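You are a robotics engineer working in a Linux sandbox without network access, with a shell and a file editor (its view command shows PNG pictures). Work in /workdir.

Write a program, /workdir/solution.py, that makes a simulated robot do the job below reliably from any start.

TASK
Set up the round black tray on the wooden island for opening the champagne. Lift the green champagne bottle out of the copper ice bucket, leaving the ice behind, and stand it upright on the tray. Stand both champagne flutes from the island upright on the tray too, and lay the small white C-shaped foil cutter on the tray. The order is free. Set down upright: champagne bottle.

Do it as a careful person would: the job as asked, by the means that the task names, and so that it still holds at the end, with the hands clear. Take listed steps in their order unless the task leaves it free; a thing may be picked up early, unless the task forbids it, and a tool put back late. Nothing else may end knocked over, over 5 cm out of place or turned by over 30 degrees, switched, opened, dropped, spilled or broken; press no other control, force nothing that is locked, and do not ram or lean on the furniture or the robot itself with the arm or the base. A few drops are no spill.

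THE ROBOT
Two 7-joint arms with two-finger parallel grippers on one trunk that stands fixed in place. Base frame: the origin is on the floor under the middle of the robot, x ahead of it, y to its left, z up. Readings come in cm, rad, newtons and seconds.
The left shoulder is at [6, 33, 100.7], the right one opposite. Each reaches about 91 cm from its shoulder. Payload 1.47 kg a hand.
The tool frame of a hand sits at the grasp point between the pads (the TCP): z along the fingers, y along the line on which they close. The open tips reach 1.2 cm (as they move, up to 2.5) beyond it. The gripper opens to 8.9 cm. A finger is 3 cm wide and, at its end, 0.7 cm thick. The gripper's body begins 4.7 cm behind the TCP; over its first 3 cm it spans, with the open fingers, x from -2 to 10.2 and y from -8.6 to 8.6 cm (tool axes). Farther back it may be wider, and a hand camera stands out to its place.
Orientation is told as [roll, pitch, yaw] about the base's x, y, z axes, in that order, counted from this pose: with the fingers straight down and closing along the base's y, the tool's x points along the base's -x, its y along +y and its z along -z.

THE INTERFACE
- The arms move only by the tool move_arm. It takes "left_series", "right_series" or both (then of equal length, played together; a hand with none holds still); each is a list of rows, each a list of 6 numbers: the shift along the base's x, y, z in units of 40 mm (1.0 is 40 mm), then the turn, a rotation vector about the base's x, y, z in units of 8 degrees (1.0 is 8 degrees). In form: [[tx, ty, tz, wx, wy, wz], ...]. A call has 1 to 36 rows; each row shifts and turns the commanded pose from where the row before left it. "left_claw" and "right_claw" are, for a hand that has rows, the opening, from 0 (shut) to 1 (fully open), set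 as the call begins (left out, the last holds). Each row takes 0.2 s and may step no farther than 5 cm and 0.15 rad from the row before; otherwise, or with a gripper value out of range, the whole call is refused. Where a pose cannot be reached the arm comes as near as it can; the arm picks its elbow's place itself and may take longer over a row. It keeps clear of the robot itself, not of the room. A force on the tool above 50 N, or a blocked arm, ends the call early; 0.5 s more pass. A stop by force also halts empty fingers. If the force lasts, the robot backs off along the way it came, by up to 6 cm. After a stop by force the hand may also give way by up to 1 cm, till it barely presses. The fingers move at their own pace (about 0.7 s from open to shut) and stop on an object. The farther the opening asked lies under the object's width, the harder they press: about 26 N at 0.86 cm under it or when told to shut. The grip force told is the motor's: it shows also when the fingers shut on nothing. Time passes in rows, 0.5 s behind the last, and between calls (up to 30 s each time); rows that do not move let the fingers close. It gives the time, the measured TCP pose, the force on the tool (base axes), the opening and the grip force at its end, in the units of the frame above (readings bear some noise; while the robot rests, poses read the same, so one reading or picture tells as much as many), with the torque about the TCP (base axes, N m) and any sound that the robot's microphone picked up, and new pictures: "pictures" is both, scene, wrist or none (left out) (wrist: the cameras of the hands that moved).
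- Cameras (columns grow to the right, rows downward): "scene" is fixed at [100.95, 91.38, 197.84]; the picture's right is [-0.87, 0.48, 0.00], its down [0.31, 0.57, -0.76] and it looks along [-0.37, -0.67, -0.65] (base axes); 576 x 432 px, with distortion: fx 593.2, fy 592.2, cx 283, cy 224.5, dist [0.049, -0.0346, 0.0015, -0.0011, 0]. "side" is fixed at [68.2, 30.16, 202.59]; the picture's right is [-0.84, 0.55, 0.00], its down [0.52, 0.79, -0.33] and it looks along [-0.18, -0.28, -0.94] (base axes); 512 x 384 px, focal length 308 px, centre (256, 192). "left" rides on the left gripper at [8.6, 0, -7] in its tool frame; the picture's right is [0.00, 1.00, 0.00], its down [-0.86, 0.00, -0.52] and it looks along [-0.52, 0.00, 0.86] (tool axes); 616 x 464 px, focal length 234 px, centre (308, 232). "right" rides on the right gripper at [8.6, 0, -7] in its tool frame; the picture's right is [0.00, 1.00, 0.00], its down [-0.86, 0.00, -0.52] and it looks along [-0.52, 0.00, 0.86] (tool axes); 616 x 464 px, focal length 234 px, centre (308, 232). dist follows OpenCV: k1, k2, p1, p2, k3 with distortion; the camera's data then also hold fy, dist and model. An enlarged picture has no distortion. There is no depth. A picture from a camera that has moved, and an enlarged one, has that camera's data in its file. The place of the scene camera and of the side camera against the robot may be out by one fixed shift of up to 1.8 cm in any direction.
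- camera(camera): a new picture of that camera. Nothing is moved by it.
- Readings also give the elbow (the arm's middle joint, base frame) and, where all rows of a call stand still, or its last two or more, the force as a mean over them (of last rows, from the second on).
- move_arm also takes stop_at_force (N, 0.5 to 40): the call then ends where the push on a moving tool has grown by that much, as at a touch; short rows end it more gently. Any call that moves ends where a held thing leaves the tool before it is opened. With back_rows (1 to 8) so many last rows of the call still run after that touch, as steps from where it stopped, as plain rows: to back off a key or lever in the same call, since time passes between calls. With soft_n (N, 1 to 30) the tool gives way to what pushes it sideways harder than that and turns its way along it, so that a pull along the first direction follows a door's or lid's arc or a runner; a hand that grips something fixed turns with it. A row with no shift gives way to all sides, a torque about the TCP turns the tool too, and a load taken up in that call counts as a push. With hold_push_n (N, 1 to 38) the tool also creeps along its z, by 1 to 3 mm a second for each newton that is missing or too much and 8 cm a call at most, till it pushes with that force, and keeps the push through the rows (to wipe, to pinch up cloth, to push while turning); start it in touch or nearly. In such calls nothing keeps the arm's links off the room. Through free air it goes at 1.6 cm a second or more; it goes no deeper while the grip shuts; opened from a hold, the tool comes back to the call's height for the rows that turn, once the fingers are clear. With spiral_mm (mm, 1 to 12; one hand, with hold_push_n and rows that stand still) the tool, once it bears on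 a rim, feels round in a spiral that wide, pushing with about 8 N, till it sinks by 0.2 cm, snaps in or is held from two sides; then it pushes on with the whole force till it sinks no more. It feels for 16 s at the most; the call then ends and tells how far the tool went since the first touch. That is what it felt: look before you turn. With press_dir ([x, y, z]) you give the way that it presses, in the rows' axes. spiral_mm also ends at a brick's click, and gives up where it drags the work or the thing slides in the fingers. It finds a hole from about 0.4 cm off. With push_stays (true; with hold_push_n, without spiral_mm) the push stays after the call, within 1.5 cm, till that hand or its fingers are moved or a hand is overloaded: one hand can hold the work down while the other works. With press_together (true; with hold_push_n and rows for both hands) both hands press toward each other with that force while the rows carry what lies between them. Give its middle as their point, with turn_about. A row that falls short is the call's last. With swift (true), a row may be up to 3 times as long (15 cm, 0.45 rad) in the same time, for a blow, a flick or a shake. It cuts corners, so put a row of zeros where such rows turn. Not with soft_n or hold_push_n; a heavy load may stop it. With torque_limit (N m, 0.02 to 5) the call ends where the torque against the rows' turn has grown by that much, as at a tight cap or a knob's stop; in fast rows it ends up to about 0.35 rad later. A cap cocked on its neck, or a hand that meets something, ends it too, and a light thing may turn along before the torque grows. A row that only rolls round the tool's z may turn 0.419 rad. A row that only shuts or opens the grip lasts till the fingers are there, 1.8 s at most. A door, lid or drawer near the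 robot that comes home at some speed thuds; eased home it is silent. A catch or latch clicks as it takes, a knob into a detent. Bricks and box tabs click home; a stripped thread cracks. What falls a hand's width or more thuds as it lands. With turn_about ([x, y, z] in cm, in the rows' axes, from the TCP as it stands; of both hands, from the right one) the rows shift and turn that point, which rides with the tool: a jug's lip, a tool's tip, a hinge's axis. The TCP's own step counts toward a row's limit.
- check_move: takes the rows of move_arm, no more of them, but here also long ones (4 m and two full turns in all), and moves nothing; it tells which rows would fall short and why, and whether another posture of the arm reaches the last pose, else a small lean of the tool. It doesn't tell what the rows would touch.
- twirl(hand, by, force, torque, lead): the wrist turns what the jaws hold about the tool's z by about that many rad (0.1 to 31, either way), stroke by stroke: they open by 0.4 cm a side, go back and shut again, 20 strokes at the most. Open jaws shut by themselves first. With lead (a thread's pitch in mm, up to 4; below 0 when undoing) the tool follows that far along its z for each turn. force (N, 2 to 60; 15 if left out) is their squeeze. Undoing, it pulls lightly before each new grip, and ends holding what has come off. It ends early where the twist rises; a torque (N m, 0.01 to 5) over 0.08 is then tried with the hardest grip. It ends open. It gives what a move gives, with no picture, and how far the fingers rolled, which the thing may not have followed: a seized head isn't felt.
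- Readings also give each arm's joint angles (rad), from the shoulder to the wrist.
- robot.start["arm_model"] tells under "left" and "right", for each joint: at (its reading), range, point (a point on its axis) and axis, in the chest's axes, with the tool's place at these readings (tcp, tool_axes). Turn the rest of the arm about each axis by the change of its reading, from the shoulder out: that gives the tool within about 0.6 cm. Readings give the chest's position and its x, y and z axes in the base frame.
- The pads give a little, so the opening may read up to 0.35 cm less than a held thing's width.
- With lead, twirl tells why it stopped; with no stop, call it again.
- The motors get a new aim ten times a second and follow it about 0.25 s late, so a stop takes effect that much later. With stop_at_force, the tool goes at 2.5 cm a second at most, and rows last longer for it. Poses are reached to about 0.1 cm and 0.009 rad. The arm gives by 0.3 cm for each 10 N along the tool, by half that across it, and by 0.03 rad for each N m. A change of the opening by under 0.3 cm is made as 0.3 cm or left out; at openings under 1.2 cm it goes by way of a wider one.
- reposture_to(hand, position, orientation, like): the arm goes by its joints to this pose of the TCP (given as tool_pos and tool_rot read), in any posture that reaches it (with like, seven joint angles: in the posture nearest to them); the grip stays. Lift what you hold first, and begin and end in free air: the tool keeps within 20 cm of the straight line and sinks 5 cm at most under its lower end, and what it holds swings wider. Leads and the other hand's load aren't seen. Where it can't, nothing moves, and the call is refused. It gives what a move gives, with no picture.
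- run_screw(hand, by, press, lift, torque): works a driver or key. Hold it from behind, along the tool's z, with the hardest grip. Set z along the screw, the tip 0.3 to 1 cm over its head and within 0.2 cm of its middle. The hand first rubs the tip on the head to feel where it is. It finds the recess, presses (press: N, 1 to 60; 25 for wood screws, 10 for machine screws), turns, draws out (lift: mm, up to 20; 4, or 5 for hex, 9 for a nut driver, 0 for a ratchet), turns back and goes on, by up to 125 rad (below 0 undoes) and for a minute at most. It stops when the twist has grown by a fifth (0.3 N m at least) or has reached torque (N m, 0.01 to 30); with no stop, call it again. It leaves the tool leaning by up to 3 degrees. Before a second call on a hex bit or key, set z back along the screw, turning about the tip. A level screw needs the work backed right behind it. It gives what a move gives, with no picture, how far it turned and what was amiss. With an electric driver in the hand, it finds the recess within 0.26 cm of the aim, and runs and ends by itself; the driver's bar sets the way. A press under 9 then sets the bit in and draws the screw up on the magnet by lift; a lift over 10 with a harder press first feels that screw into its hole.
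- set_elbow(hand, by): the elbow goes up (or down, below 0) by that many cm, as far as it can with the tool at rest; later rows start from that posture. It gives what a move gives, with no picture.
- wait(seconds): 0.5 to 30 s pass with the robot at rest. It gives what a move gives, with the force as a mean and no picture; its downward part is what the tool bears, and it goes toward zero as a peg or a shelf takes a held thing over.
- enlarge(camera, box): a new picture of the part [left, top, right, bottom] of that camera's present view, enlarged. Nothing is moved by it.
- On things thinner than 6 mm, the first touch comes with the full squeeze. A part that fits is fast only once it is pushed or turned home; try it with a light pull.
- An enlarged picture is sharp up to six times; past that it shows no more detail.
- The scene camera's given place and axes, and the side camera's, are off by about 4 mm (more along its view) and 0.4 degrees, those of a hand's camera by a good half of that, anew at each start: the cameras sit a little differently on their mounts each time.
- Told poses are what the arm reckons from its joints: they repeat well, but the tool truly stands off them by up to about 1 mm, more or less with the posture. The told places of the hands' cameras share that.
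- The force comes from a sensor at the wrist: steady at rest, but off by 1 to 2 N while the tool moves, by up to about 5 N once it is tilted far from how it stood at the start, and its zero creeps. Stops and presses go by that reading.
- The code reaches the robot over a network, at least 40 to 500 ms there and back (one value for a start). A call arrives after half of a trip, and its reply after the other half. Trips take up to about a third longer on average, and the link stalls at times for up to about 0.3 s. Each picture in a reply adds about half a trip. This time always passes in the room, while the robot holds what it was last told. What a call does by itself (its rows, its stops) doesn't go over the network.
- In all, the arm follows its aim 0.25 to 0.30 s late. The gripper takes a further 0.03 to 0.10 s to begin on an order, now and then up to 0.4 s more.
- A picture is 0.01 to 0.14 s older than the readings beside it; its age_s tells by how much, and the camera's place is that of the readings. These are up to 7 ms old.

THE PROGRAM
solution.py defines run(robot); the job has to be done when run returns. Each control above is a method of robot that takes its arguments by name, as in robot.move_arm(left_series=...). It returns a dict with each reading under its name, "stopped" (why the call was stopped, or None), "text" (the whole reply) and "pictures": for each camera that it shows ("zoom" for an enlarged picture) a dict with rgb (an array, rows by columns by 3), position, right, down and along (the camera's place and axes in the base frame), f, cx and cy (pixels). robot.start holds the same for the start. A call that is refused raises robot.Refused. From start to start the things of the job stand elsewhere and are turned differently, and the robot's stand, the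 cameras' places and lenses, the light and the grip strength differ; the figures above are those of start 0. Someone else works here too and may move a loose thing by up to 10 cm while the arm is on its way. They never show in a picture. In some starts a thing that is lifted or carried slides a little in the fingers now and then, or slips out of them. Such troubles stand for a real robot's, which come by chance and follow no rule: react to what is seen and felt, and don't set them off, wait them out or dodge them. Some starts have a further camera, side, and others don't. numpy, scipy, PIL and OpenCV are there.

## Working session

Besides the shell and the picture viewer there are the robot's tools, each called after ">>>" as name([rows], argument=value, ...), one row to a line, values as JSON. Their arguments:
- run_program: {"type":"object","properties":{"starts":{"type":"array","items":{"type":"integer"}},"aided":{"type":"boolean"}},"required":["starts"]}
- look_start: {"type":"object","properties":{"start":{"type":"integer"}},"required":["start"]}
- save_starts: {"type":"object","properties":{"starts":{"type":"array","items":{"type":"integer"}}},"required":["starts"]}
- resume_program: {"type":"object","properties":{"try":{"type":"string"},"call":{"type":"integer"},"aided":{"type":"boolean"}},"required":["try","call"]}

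Start 0 reads:
clock: 0.0
left_tool_pos: [34.12, 19.22, 122.88]
left_tool_rot: [0.0, 0.0, 0.0]
left_ft_force: [0.0, 0.0, 0.0]
left_wrist_torque: [0.0, 0.0, 0.0]
left_finger_gap: 8.88
left_gripper_force: 0.0
left_joint angles: [1.154, -0.464, -0.433, 1.653, -0.201, 1.909, -2.445]
left_elbow: [4.4, 41.99, 129.02]
right_tool_pos: [37.45, -11.53, 122.93]
right_tool_rot: [0.0, 0.0, 0.0]
right_ft_force: [0.0, 0.0, 0.0]
right_wrist_torque: [0.0, 0.0, 0.0]
right_finger_gap: 8.88
right_gripper_force: 0.1
right_joint angles: [0.782, -0.187, -0.15, 1.468, -0.028, 1.857, -2.513]
right_elbow: [6.31, -33.79, 130.5]
chest position: [-0.0, -0.01, 100.68]
chest axes: [[1.0, 0.0, 0.0], [0.0, 1.0, 0.0], [0.0, 0.0, 1.0]]
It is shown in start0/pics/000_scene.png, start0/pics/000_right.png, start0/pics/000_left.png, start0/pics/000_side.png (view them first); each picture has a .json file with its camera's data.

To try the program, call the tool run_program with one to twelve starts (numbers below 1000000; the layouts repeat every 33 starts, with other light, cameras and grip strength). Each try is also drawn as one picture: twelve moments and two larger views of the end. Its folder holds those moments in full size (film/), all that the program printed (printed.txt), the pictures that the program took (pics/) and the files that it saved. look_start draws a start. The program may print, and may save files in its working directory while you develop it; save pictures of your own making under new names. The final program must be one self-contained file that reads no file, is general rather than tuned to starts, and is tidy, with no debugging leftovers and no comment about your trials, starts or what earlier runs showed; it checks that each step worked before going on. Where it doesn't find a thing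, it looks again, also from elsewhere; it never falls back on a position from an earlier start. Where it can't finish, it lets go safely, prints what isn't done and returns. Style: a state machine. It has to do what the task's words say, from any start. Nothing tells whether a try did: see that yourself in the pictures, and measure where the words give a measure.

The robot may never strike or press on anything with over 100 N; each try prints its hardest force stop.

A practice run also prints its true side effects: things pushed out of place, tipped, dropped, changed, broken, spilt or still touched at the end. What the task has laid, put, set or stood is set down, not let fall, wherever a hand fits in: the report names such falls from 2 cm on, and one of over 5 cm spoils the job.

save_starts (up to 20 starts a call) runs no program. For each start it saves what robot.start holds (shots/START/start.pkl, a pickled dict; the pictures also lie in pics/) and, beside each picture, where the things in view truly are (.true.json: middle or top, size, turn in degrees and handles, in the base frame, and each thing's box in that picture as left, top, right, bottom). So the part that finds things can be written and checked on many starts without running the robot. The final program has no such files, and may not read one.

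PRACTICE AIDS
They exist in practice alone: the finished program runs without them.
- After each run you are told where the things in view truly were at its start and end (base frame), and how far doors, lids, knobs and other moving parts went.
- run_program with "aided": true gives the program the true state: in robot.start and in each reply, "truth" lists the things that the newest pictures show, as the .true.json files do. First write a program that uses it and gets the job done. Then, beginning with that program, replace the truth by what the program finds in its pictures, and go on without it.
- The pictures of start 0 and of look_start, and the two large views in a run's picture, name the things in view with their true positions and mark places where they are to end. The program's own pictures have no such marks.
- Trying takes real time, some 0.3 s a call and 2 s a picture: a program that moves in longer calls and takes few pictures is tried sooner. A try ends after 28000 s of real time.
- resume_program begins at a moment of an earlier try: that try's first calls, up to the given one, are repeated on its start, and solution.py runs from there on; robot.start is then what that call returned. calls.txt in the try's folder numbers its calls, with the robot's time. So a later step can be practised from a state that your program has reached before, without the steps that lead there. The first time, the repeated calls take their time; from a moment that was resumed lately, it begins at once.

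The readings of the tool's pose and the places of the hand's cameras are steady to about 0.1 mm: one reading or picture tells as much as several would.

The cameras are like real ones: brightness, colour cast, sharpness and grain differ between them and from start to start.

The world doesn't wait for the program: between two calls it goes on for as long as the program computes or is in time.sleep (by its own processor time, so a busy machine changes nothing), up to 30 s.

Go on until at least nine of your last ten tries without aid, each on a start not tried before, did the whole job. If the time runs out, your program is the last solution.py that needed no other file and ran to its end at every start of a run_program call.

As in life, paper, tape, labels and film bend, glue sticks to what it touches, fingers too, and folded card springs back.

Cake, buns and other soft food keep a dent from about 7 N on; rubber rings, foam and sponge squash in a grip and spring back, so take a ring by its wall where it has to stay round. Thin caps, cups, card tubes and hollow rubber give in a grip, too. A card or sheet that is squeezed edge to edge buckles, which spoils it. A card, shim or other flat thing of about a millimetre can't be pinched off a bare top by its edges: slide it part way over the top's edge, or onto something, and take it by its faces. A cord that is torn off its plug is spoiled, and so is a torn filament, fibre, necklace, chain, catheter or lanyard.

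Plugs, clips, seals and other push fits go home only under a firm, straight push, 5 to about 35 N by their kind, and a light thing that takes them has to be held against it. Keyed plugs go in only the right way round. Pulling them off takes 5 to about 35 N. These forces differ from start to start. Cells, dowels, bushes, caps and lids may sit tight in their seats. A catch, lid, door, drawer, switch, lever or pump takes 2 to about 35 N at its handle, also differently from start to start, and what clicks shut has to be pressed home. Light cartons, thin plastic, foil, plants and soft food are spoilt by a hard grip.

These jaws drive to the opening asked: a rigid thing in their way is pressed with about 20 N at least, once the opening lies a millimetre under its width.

```bash
cd /workdir; ls -laR . | head -50; for f in start0/pics/*.json; do echo $f; cat $f; echo; done; nproc; free -g; python3 -c "import cv2, numpy, scipy; print(cv2.__version__, numpy.__version__, scipy.__version__)"; python3 --version; pip list 2>/dev/null
```

```text
.:
total 16
drwxr-xr-x  4 agent agent 4096 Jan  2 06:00 .
drwxr-xr-x 22 root  root  4096 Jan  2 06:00 ..
drwxr-xr-x  2 agent agent 4096 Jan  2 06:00 pics
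drwxr-xr-x  3 agent agent 4096 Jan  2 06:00 start0

./pics:
total 8
drwxr-xr-x 2 agent agent 4096 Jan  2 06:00 .
drwxr-xr-x 4 agent agent 4096 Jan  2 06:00 ..

./start0:
total 12
drwxr-xr-x 3 agent agent 4096 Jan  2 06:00 .
drwxr-xr-x 4 agent agent 4096 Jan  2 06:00 ..
drwxr-xr-x 2 agent agent 4096 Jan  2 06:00 pics

./start0/pics:
total 1608
drwxr-xr-x 2 agent agent   4096 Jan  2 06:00 .
drwxr-xr-x 3 agent agent   4096 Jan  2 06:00 ..
-rw-r--r-- 1 agent agent    191 Jan  1  1970 000_left.json
-rw-r--r-- 1 agent agent 412090 Jan  1  1970 000_left.png
-rw-r--r-- 1 agent agent    194 Jan  1  1970 000_right.json
-rw-r--r-- 1 agent agent 445792 Jan  1  1970 000_right.png
-rw-r--r-- 1 agent agent    274 Jan  1  1970 000_scene.json
-rw-r--r-- 1 agent agent 402955 Jan  1  1970 000_scene.png
-rw-r--r-- 1 agent agent    194 Jan  1  1970 000_side.json
-rw-r--r-- 1 agent agent 352299 Jan  1  1970 000_side.png
start0/pics/000_left.json
{"position": [25.47, 19.12, 129.9], "right": [0.002, 1.0, -0.0005], "down": [0.857, -0.0014, 0.5153], "along": [0.5153, -0.0014, -0.857], "f": 234.2, "cx": 308.0, "cy": 232.0, "age_s": 0.027}
start0/pics/000_right.json
{"position": [28.91, -11.46, 129.89], "right": [0.003, 1.0, -0.0005], "down": [0.8564, -0.0023, 0.5163], "along": [0.5163, -0.002, -0.8564], "f": 234.2, "cx": 308.0, "cy": 232.0, "age_s": 0.022}
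start0/pics/000_scene.json
{"position": [100.95, 91.38, 197.84], "right": [-0.8748, 0.4844, 0.0], "down": [0.314, 0.5671, -0.7614], "along": [-0.3688, -0.6661, -0.6482], "f": 593.2, "cx": 283.0, "cy": 224.5, "fy": 592.2, "dist": [0.049, -0.0346, 0.0015, -0.0011, 0], "model": "radial", "age_s": 0.049}
start0/pics/000_side.json
{"position": [68.2, 30.16, 202.59], "right": [-0.8355, 0.5494, 0.0], "down": [0.5182, 0.788, -0.3325], "along": [-0.1827, -0.2778, -0.9431], "f": 308.1, "cx": 256.0, "cy": 192.0, "age_s": 0.031}
2
               total        used        free      shared  buff/cache   available
Mem:               3           0           3           0           0           3
Swap:              0           0           0
4.12.0 2.3.5 1.16.1
Python 3.13.15
```

View /workdir/start0/pics/000_scene.png

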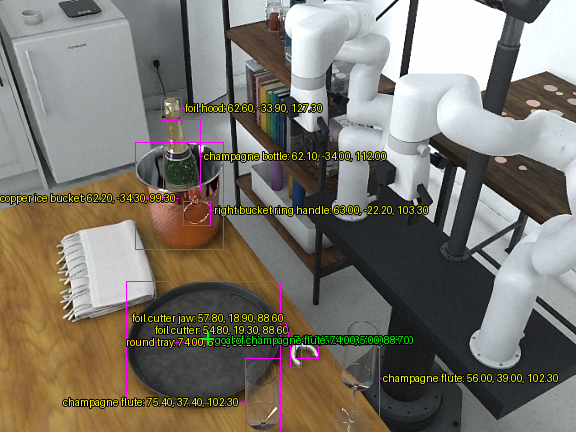

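View /workdir/start0/pics/000_right.png

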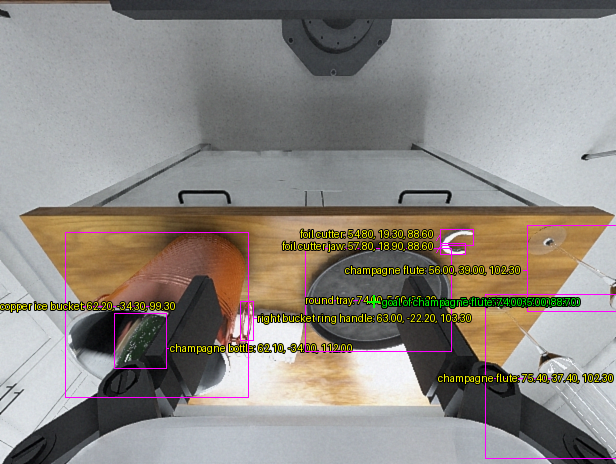

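View /workdir/start0/pics/000_left.png

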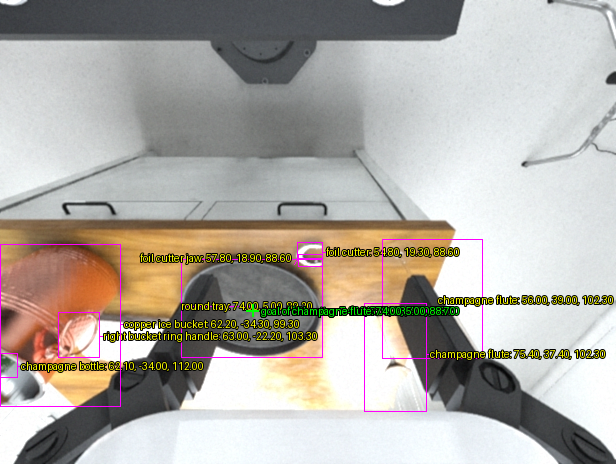

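View /workdir/start0/pics/000_side.png

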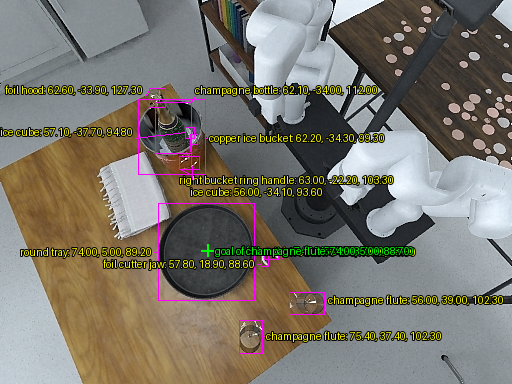

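>>> save_starts(starts=[0,1,2,3,4,5,6,7,8,9,10,11,12,13,14,15,16,17,18,19])

```text
shots/0: start.pkl, pics/000_scene.true.json, pics/000_right.true.json, pics/000_left.true.json, pics/000_side.true.json
shots/1: start.pkl, pics/000_scene.true.json, pics/000_right.true.json, pics/000_left.true.json, pics/000_side.true.json
shots/2: start.pkl, pics/000_scene.true.json, pics/000_right.true.json, pics/000_left.true.json, pics/000_side.true.json
shots/3: start.pkl, pics/000_scene.true.json, pics/000_right.true.json, pics/000_left.true.json, pics/000_side.true.json
shots/4: start.pkl, pics/000_scene.true.json, pics/000_right.true.json, pics/000_left.true.json, pics/000_side.true.json
shots/5: start.pkl, pics/000_scene.true.json, pics/000_right.true.json, pics/000_left.true.json, pics/000_side.true.json
shots/6: start.pkl, pics/000_scene.true.json, pics/000_right.true.json, pics/000_left.true.json, pics/000_side.true.json
shots/7: start.pkl, pics/000_scene.true.json, pics/000_right.true.json, pics/000_left.true.json, pics/000_side.true.json
shots/8: start.pkl, pics/000_scene.true.json, pics/000_right.true.json, pics/000_left.true.json, pics/000_side.true.json
shots/9: start.pkl, pics/000_scene.true.json, pics/000_right.true.json, pics/000_left.true.json, pics/000_side.true.json
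shots/10: start.pkl, pics/000_scene.true.json, pics/000_right.true.json, pics/000_left.true.json, pics/000_side.true.json
shots/11: start.pkl, pics/000_scene.true.json, pics/000_right.true.json, pics/000_left.true.json, pics/000_side.true.json
shots/12: start.pkl, pics/000_scene.true.json, pics/000_right.true.json, pics/000_left.true.json, pics/000_side.true.json
shots/13: start.pkl, pics/000_scene.true.json, pics/000_right.true.json, pics/000_left.true.json, pics/000_side.true.json
shots/14: start.pkl, pics/000_scene.true.json, pics/000_right.true.json, pics/000_left.true.json, pics/000_side.true.json
shots/15: start.pkl, pics/000_scene.true.json, pics/000_right.true.json, pics/000_left.true.json, pics/000_side.true.json
shots/16: start.pkl, pics/000_scene.true.json, pics/000_right.true.json, pics/000_left.true.json, pics/000_side.true.json
shots/17: start.pkl, pics/000_scene.true.json, pics/000_right.true.json, pics/000_left.true.json, pics/000_side.true.json
shots/18: start.pkl, pics/000_scene.true.json, pics/000_right.true.json, pics/000_left.true.json, pics/000_side.true.json
shots/19: start.pkl, pics/000_scene.true.json, pics/000_right.true.json, pics/000_left.true.json, pics/000_side.true.json
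```

```bash
cd /workdir; ls -R shots/0; for f in shots/0/pics/*.true.json; do echo $f; cat $f; echo; done; python3 -c "
import pickle, pprint
d=pickle.load(open('shots/0/start.pkl','rb'))
for k,v in d.items():
    if k=='pictures':
        for c,p in v.items():
            print(c,{a:(b if a!='rgb' else b.shape) for a,b in p.items()})
    else:
        print(k); pprint.pprint(v)
"
```

```text
shots/0:
pics
start.pkl

shots/0/pics:
000_left.json
000_left.png
000_left.true.json
000_right.json
000_right.png
000_right.true.json
000_scene.json
000_scene.png
000_scene.true.json
000_side.json
000_side.png
000_side.true.json
shots/0/pics/000_left.true.json
{"time_s": 0.0, "things": [{"name": "champagne bottle", "centre": [62.1, -34.0, 112.0], "size": [8.8, 8.8, 30.0], "yaw": 90.0, "tilt": 0, "foot_top_z": [97.0, 127.0], "box": [0, 353, 17, 377]}, {"name": "round tray", "centre": [74.0, 5.0, 89.2], "size": [35.0, 35.0, 2.4], "yaw": 90.0, "tilt": 0, "foot_top_z": [88.0, 90.4], "box": [181, 259, 322, 357]}, {"name": "foil cutter", "centre": [54.8, 19.3, 88.6], "size": [5.6, 3.5, 1.1], "yaw": 90.0, "tilt": 0, "foot_top_z": [88.0, 89.1], "box": [297, 242, 322, 258]}, {"name": "champagne flute", "centre": [56.0, 39.0, 102.3], "size": [7.4, 7.4, 28.6], "yaw": -168.0, "tilt": 0, "foot_top_z": [88.0, 116.6], "box": [382, 239, 482, 358]}, {"name": "champagne flute", "centre": [75.4, 37.4, 102.3], "size": [7.4, 7.4, 28.6], "yaw": -120.0, "tilt": 0, "foot_top_z": [88.0, 116.6], "box": [364, 303, 426, 411]}, {"name": "foil hood", "centre": [62.6, -33.9, 127.3], "size": [4.0, 4.8, 4.3], "yaw": 90.0, "tilt": 0, "foot_top_z": [125.1, 129.4]}, {"name": "right bucket ring handle", "centre": [63.0, -22.2, 103.3], "handles": [[63.0, -22.2, 99.9]], "moves": "turns", "axis": [1.0, -0.07, 0.0], "pivot":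 [63.0, -22.2, 106.7], "now": 0.1, "shut_open": [0.0, 150.0], "box": [58, 312, 99, 357]}, {"name": "ice cube", "centre": [56.0, -34.1, 93.6], "size": [3.6, 3.5, 3.5], "yaw": 99.0, "tilt": 90, "foot_top_z": [91.9, 95.4]}, {"name": "foil cutter jaw", "centre": [57.8, 18.9, 88.6], "moves": "turns", "axis": [0.0, 0.0, 1.0], "pivot": [56.0, 17.1, 88.5], "now": -0.0, "shut_open": [0.0, 22.0], "box": [298, 254, 322, 266]}, {"name": "copper ice bucket", "centre": [62.2, -34.3, 99.3], "size": [26.1, 22.4, 22.5], "yaw": 86.0, "tilt": 0, "foot_top_z": [88.0, 110.5], "box": [0, 244, 120, 406]}, {"name": "ice cube", "centre": [57.1, -37.7, 94.8], "size": [3.6, 3.6, 4.3], "yaw": -170.0, "tilt": 0, "foot_top_z": [92.7, 97.0]}]}
shots/0/pics/000_right.true.json
{"time_s": 0.0, "things": [{"name": "champagne bottle", "centre": [62.1, -34.0, 112.0], "size": [8.8, 8.8, 30.0], "yaw": 90.0, "tilt": 0, "foot_top_z": [97.0, 127.0], "box": [114, 313, 166, 368]}, {"name": "round tray", "centre": [74.0, 5.0, 89.2], "size": [35.0, 35.0, 2.4], "yaw": 90.0, "tilt": 0, "foot_top_z": [88.0, 90.4], "box": [305, 248, 451, 351]}, {"name": "foil cutter", "centre": [54.8, 19.3, 88.6], "size": [5.6, 3.5, 1.1], "yaw": 90.0, "tilt": 0, "foot_top_z": [88.0, 89.1], "box": [440, 229, 473, 245]}, {"name": "champagne flute", "centre": [56.0, 39.0, 102.3], "size": [7.4, 7.4, 28.6], "yaw": -168.0, "tilt": 0, "foot_top_z": [88.0, 116.6], "box": [527, 225, 616, 311]}, {"name": "champagne flute", "centre": [75.4, 37.4, 102.3], "size": [7.4, 7.4, 28.6], "yaw": -120.0, "tilt": 0, "foot_top_z": [88.0, 116.6], "box": [485, 294, 616, 458]}, {"name": "foil hood", "centre": [62.6, -33.9, 127.3], "size": [4.0, 4.8, 4.3], "yaw": 90.0, "tilt": 0, "foot_top_z": [125.1, 129.4]}, {"name": "right bucket ring handle", "centre": [63.0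, -22.2, 103.3], "handles": [[63.0, -22.2, 99.9]], "moves": "turns", "axis": [1.0, -0.07, 0.0], "pivot": [63.0, -22.2, 106.7], "now": 0.1, "shut_open": [0.0, 150.0], "box": [240, 301, 253, 340]}, {"name": "ice cube", "centre": [56.0, -34.1, 93.6], "size": [3.6, 3.5, 3.5], "yaw": 99.0, "tilt": 90, "foot_top_z": [91.9, 95.4]}, {"name": "foil cutter jaw", "centre": [57.8, 18.9, 88.6], "moves": "turns", "axis": [0.0, 0.0, 1.0], "pivot": [56.0, 17.1, 88.5], "now": -0.0, "shut_open": [0.0, 22.0], "box": [440, 243, 465, 254]}, {"name": "copper ice bucket", "centre": [62.2, -34.3, 99.3], "size": [26.1, 22.4, 22.5], "yaw": 86.0, "tilt": 0, "foot_top_z": [88.0, 110.5], "box": [65, 232, 248, 397]}, {"name": "ice cube", "centre": [57.1, -37.7, 94.8], "size": [3.6, 3.6, 4.3], "yaw": -170.0, "tilt": 0, "foot_top_z": [92.7, 97.0]}]}
shots/0/pics/000_scene.true.json
{"time_s": 0.0, "things": [{"name": "champagne bottle", "centre": [62.1, -34.0, 112.0], "size": [8.8, 8.8, 30.0], "yaw": 90.0, "tilt": 0, "foot_top_z": [97.0, 127.0], "box": [163, 119, 200, 189]}, {"name": "round tray", "centre": [74.0, 5.0, 89.2], "size": [35.0, 35.0, 2.4], "yaw": 90.0, "tilt": 0, "foot_top_z": [88.0, 90.4], "box": [126, 281, 280, 403]}, {"name": "foil cutter", "centre": [54.8, 19.3, 88.6], "size": [5.6, 3.5, 1.1], "yaw": 90.0, "tilt": 0, "foot_top_z": [88.0, 89.1], "box": [295, 342, 318, 358]}, {"name": "champagne flute", "centre": [56.0, 39.0, 102.3], "size": [7.4, 7.4, 28.6], "yaw": -168.0, "tilt": 0, "foot_top_z": [88.0, 116.6], "box": [333, 321, 379, 439]}, {"name": "champagne flute", "centre": [75.4, 37.4, 102.3], "size": [7.4, 7.4, 28.6], "yaw": -120.0, "tilt": 0, "foot_top_z": [88.0, 116.6], "box": [245, 358, 280, 451]}, {"name": "foil hood", "centre": [62.6, -33.9, 127.3], "size": [4.0, 4.8, 4.3],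 "yaw": 90.0, "tilt": 0, "foot_top_z": [125.1, 129.4], "box": [161, 97, 181, 120]}, {"name": "right bucket ring handle", "centre": [63.0, -22.2, 103.3], "handles": [[63.0, -22.2, 99.9]], "moves": "turns", "axis": [1.0, -0.07, 0.0], "pivot": [63.0, -22.2, 106.7], "now": 0.1, "shut_open": [0.0, 150.0], "box": [183, 201, 210, 225]}, {"name": "ice cube", "centre": [56.0, -34.1, 93.6], "size": [3.6, 3.5, 3.5], "yaw": 99.0, "tilt": 90, "foot_top_z": [91.9, 95.4]}, {"name": "foil cutter jaw", "centre": [57.8, 18.9, 88.6], "moves": "turns", "axis": [0.0, 0.0, 1.0], "pivot": [56.0, 17.1, 88.5], "now": -0.0, "shut_open": [0.0, 22.0], "box": [290, 344, 301, 367]}, {"name": "copper ice bucket", "centre": [62.2, -34.3, 99.3], "size": [26.1, 22.4, 22.5], "yaw": 86.0, "tilt": 0, "foot_top_z": [88.0, 110.5], "box": [135, 142, 223, 249]}, {"name": "ice cube", "centre": [57.1, -37.7, 94.8], "size": [3.6, 3.6, 4.3], "yaw": -170.0, "tilt": 0, "foot_top_z": [92.7, 97.0]}]}
shots/0/pics/000_side.true.json
{"time_s": 0.0, "things": [{"name": "champagne bottle", "centre": [62.1, -34.0, 112.0], "size": [8.8, 8.8, 30.0], "yaw": 90.0, "tilt": 0, "foot_top_z": [97.0, 127.0], "box": [155, 102, 191, 153]}, {"name": "round tray", "centre": [74.0, 5.0, 89.2], "size": [35.0, 35.0, 2.4], "yaw": 90.0, "tilt": 0, "foot_top_z": [88.0, 90.4], "box": [158, 203, 254, 300]}, {"name": "foil cutter", "centre": [54.8, 19.3, 88.6], "size": [5.6, 3.5, 1.1], "yaw": 90.0, "tilt": 0, "foot_top_z": [88.0, 89.1], "box": [264, 248, 278, 259]}, {"name": "champagne flute", "centre": [56.0, 39.0, 102.3], "size": [7.4, 7.4, 28.6], "yaw": -168.0, "tilt": 0, "foot_top_z": [88.0, 116.6], "box": [289, 292, 324, 314]}, {"name": "champagne flute", "centre": [75.4, 37.4, 102.3], "size": [7.4, 7.4, 28.6], "yaw": -120.0, "tilt": 0, "foot_top_z":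 [88.0, 116.6], "box": [239, 320, 262, 353]}, {"name": "foil hood", "centre": [62.6, -33.9, 127.3], "size": [4.0, 4.8, 4.3], "yaw": 90.0, "tilt": 0, "foot_top_z": [125.1, 129.4], "box": [149, 88, 165, 107]}, {"name": "right bucket ring handle", "centre": [63.0, -22.2, 103.3], "handles": [[63.0, -22.2, 99.9]], "moves": "turns", "axis": [1.0, -0.07, 0.0], "pivot": [63.0, -22.2, 106.7], "now": 0.1, "shut_open": [0.0, 150.0], "box": [179, 156, 199, 169]}, {"name": "ice cube", "centre": [56.0, -34.1, 93.6], "size": [3.6, 3.5, 3.5], "yaw": 99.0, "tilt": 90, "foot_top_z": [91.9, 95.4], "box": [190, 134, 197, 144]}, {"name": "foil cutter jaw", "centre": [57.8, 18.9, 88.6], "moves": "turns", "axis": [0.0, 0.0, 1.0], "pivot": [56.0, 17.1, 88.5], "now": -0.0, "shut_open": [0.0, 22.0], "box": [261, 250, 268, 266]}, {"name": "copper ice bucket", "centre": [62.2, -34.3, 99.3], "size": [26.1, 22.4, 22.5], "yaw": 86.0, "tilt": 0, "foot_top_z": [88.0, 110.5], "box": [138, 99, 205, 174]}, {"name": "ice cube", "centre": [57.1, -37.7, 94.8], "size": [3.6, 3.6, 4.3], "yaw": -170.0, "tilt": 0, "foot_top_z": [92.7, 97.0], "box": [185, 127, 194, 138]}]}
stopped
None
text
('clock: 0.0\n'
 'left_tool_pos: [34.12, 19.22, 122.88]\n'
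 'left_tool_rot: [0.0, 0.0, 0.0]\n'
 'left_ft_force: [0.0, 0.0, 0.0]\n'
 'left_wrist_torque: [0.0, 0.0, 0.0]\n'
 'left_finger_gap: 8.88\n'
 'left_gripper_force: 0.0\n'
 'left_joint angles: [1.154, -0.464, -0.433, 1.653, -0.201, 1.909, -2.445]\n'
 'left_elbow: [4.4, 41.99, 129.02]\n'
 'right_tool_pos: [37.45, -11.53, 122.93]\n'
 'right_tool_rot: [0.0, 0.0, 0.0]\n'
 'right_ft_force: [0.0, 0.0, 0.0]\n'
 'right_wrist_torque: [0.0, 0.0, 0.0]\n'
 'right_finger_gap: 8.88\n'
 'right_gripper_force: 0.1\n'
 'right_joint angles: [0.782, -0.187, -0.15, 1.468, -0.028, 1.857, -2.513]\n'
 'right_elbow: [6.31, -33.79, 130.5]\n'
 'chest position: [-0.0, -0.01, 100.68]\n'
 'chest axes: [[1.0, 0.0, 0.0], [0.0, 1.0, 0.0], [0.0, 0.0, 1.0]]')
clock
0.0
left_tool_pos
[34.12, 19.22, 122.88]
left_tool_rot
[0.0, 0.0, 0.0]
left_ft_force
[0.0, 0.0, 0.0]
left_wrist_torque
[0.0, 0.0, 0.0]
left_finger_gap
8.88
left_gripper_force
0.0
left_joint angles
[1.154, -0.464, -0.433, 1.653, -0.201, 1.909, -2.445]
left_elbow
[4.4, 41.99, 129.02]
right_tool_pos
[37.45, -11.53, 122.93]
right_tool_rot
[0.0, 0.0, 0.0]
right_ft_force
[0.0, 0.0, 0.0]
right_wrist_torque
[0.0, 0.0, 0.0]
right_finger_gap
8.88
right_gripper_force
0.1
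right_joint angles
[0.782, -0.187, -0.15, 1.468, -0.028, 1.857, -2.513]
right_elbow
[6.31, -33.79, 130.5]
chest position
[-0.0, -0.01, 100.68]
chest axes
[[1.0, 0.0, 0.0], [0.0, 1.0, 0.0], [0.0, 0.0, 1.0]]
scene {'position': array([100.95,  91.38, 197.84]), 'right': array([-0.8748,  0.4844,  0.    ]), 'down': array([ 0.314 ,  0.5671, -0.7614]), 'along': array([-0.3688, -0.6661, -0.6482]), 'f': 593.2, 'cx': 283.0, 'cy': 224.5, 'fy': 592.2, 'dist': array([ 0.049 , -0.0346,  0.0015, -0.0011,  0.    ]), 'model': 'radial', 'age_s': 0.049, 'rgb': (432, 576, 3)}
right {'position': array([ 28.91, -11.46, 129.89]), 'right': array([ 3.e-03,  1.e+00, -5.e-04]), 'down': array([ 0.8564, -0.0023,  0.5163]), 'along': array([ 0.5163, -0.002 , -0.8564]), 'f': 234.2, 'cx': 308.0, 'cy': 232.0, 'age_s': 0.022, 'rgb': (464, 616, 3)}
left {'position': array([ 25.47,  19.12, 129.9 ]), 'right': array([ 2.e-03,  1.e+00, -5.e-04]), 'down': array([ 0.857 , -0.0014,  0.5153]), 'along': array([ 0.5153, -0.0014, -0.857 ]), 'f': 234.2, 'cx': 308.0, 'cy': 232.0, 'age_s': 0.027, 'rgb': (464, 616, 3)}
side {'position': array([ 68.2 ,  30.16, 202.59]), 'right': array([-0.8355,  0.5494,  0.    ]), 'down': array([ 0.5182,  0.788 , -0.3325]), 'along': array([-0.1827, -0.2778, -0.9431]), 'f': 308.1, 'cx': 256.0, 'cy': 192.0, 'age_s': 0.031, 'rgb': (384, 512, 3)}
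arm_model
{'left': {'at': [1.15454,
                 -0.46443,
                 -0.43302,
                 1.65283,
                 -0.20036,
                 1.90974,
                 -2.44608],
          'axis': [[0.0, 0.0, -1.0],
                   [0.9146, 0.4044, 0.0],
                   [0.1811, -0.4096, -0.8941],
                   [0.6785, 0.7102, -0.1879],
                   [-0.7244, 0.6042, -0.3318],
                   [0.6406, 0.7679, -0.0001],
                   [0.0006, -0.0003, 1.0]],
          'point': [[6.0, 33.0, 0.0],
                    [6.0, 33.0, 0.0],
                    [0.69, 45.0, 26.2],
                    [4.43, 42.0, 28.33],
                    [28.3, 24.1, 46.86],
                    [28.3, 24.1, 46.86],
                    [34.13, 19.24, 37.16]],
          'range': [[-3.05433, 3.05433],
                    [-2.02458, 2.05949],
                    [-3.05433, 3.05433],
                    [-0.05236, 3.15905],
                    [-3.05433, 3.05433],
                    [-1.65806, 3.10669],
                    [-3.05433, 3.05433]],
          'slides': [False, False, False, False, False, False, False],
          'tcp': [34.12, 19.24, 22.18],
          'tool_axes': [[-1.0, -0.0003, 0.0006],
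                        [-0.0003, 1.0, 0.0003],
                        [-0.0006, 0.0003, -1.0]]},
 'right': {'at': [0.78261,
                  -0.18605,
                  -0.14992,
                  1.4673,
                  -0.02845,
                  1.85773,
                  -2.51397],
           'axis': [[0.0, 0.0, 1.0],
                    [-0.7051, 0.7091, 0.0],
                    [-0.1312, -0.1304, 0.9827],
                    [-0.5931, 0.8046, 0.0276],
                    [0.7766, 0.5627, 0.2834],
                    [-0.5868, 0.8097, 0.0003],
                    [0.0002, 0.0005, -1.0]],
           'point': [[6.0, -33.0, 0.0],
                     [6.0, -33.0, 0.0],
                     [2.16, -36.82, 28.79],
                     [6.33, -33.78, 29.75],
                     [31.28, -15.98, 46.89],
                     [31.28, -15.98, 46.89],
                     [37.43, -11.51, 37.19]],
           'range': [[-3.05433, 3.05433],
                     [-2.02458, 2.05949],
                     [-3.05433, 3.05433],
                     [-0.05236, 3.15905],
                     [-3.05433, 3.05433],
                     [-1.65806, 3.10669],
                     [-3.05433, 3.05433]],
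           'slides': [False, False, False, False, False, False, False],
           'tcp': [37.44, -11.5, 22.21],
           'tool_axes': [[-1.0, 0.0005, -0.0002],
                         [0.0005, 1.0, 0.0005],
                         [0.0002, 0.0005, -1.0]]}}
```

>>> save_starts(starts=[20,21,22,23,24,25,26,27,28,29,30,31,32,33,34,35,36,37,38,39])

```text
shots/20: start.pkl, pics/000_scene.true.json, pics/000_right.true.json, pics/000_left.true.json, pics/000_side.true.json
shots/21: start.pkl, pics/000_scene.true.json, pics/000_right.true.json, pics/000_left.true.json, pics/000_side.true.json
shots/22: start.pkl, pics/000_scene.true.json, pics/000_right.true.json, pics/000_left.true.json, pics/000_side.true.json
shots/23: start.pkl, pics/000_scene.true.json, pics/000_right.true.json, pics/000_left.true.json, pics/000_side.true.json
shots/24: start.pkl, pics/000_scene.true.json, pics/000_right.true.json, pics/000_left.true.json, pics/000_side.true.json
shots/25: start.pkl, pics/000_scene.true.json, pics/000_right.true.json, pics/000_left.true.json, pics/000_side.true.json
shots/26: start.pkl, pics/000_scene.true.json, pics/000_right.true.json, pics/000_left.true.json, pics/000_side.true.json
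shots/27: start.pkl, pics/000_scene.true.json, pics/000_right.true.json, pics/000_left.true.json, pics/000_side.true.json
shots/28: start.pkl, pics/000_scene.true.json, pics/000_right.true.json, pics/000_left.true.json, pics/000_side.true.json
shots/29: start.pkl, pics/000_scene.true.json, pics/000_right.true.json, pics/000_left.true.json, pics/000_side.true.json
shots/30: start.pkl, pics/000_scene.true.json, pics/000_right.true.json, pics/000_left.true.json, pics/000_side.true.json
shots/31: start.pkl, pics/000_scene.true.json, pics/000_right.true.json, pics/000_left.true.json, pics/000_side.true.json
shots/32: start.pkl, pics/000_scene.true.json, pics/000_right.true.json, pics/000_left.true.json, pics/000_side.true.json
shots/33: start.pkl, pics/000_scene.true.json, pics/000_right.true.json, pics/000_left.true.json, pics/000_side.true.json
shots/34: start.pkl, pics/000_scene.true.json, pics/000_right.true.json, pics/000_left.true.json, pics/000_side.true.json
shots/35: start.pkl, pics/000_scene.true.json, pics/000_right.true.json, pics/000_left.true.json, pics/000_side.true.json
shots/36: start.pkl, pics/000_scene.true.json, pics/000_right.true.json, pics/000_left.true.json, pics/000_side.true.json
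shots/37: start.pkl, pics/000_scene.true.json, pics/000_right.true.json, pics/000_left.true.json, pics/000_side.true.json
shots/38: start.pkl, pics/000_scene.true.json, pics/000_right.true.json, pics/000_left.true.json, pics/000_side.true.json
shots/39: start.pkl, pics/000_scene.true.json, pics/000_right.true.json, pics/000_left.true.json, pics/000_side.true.json
```

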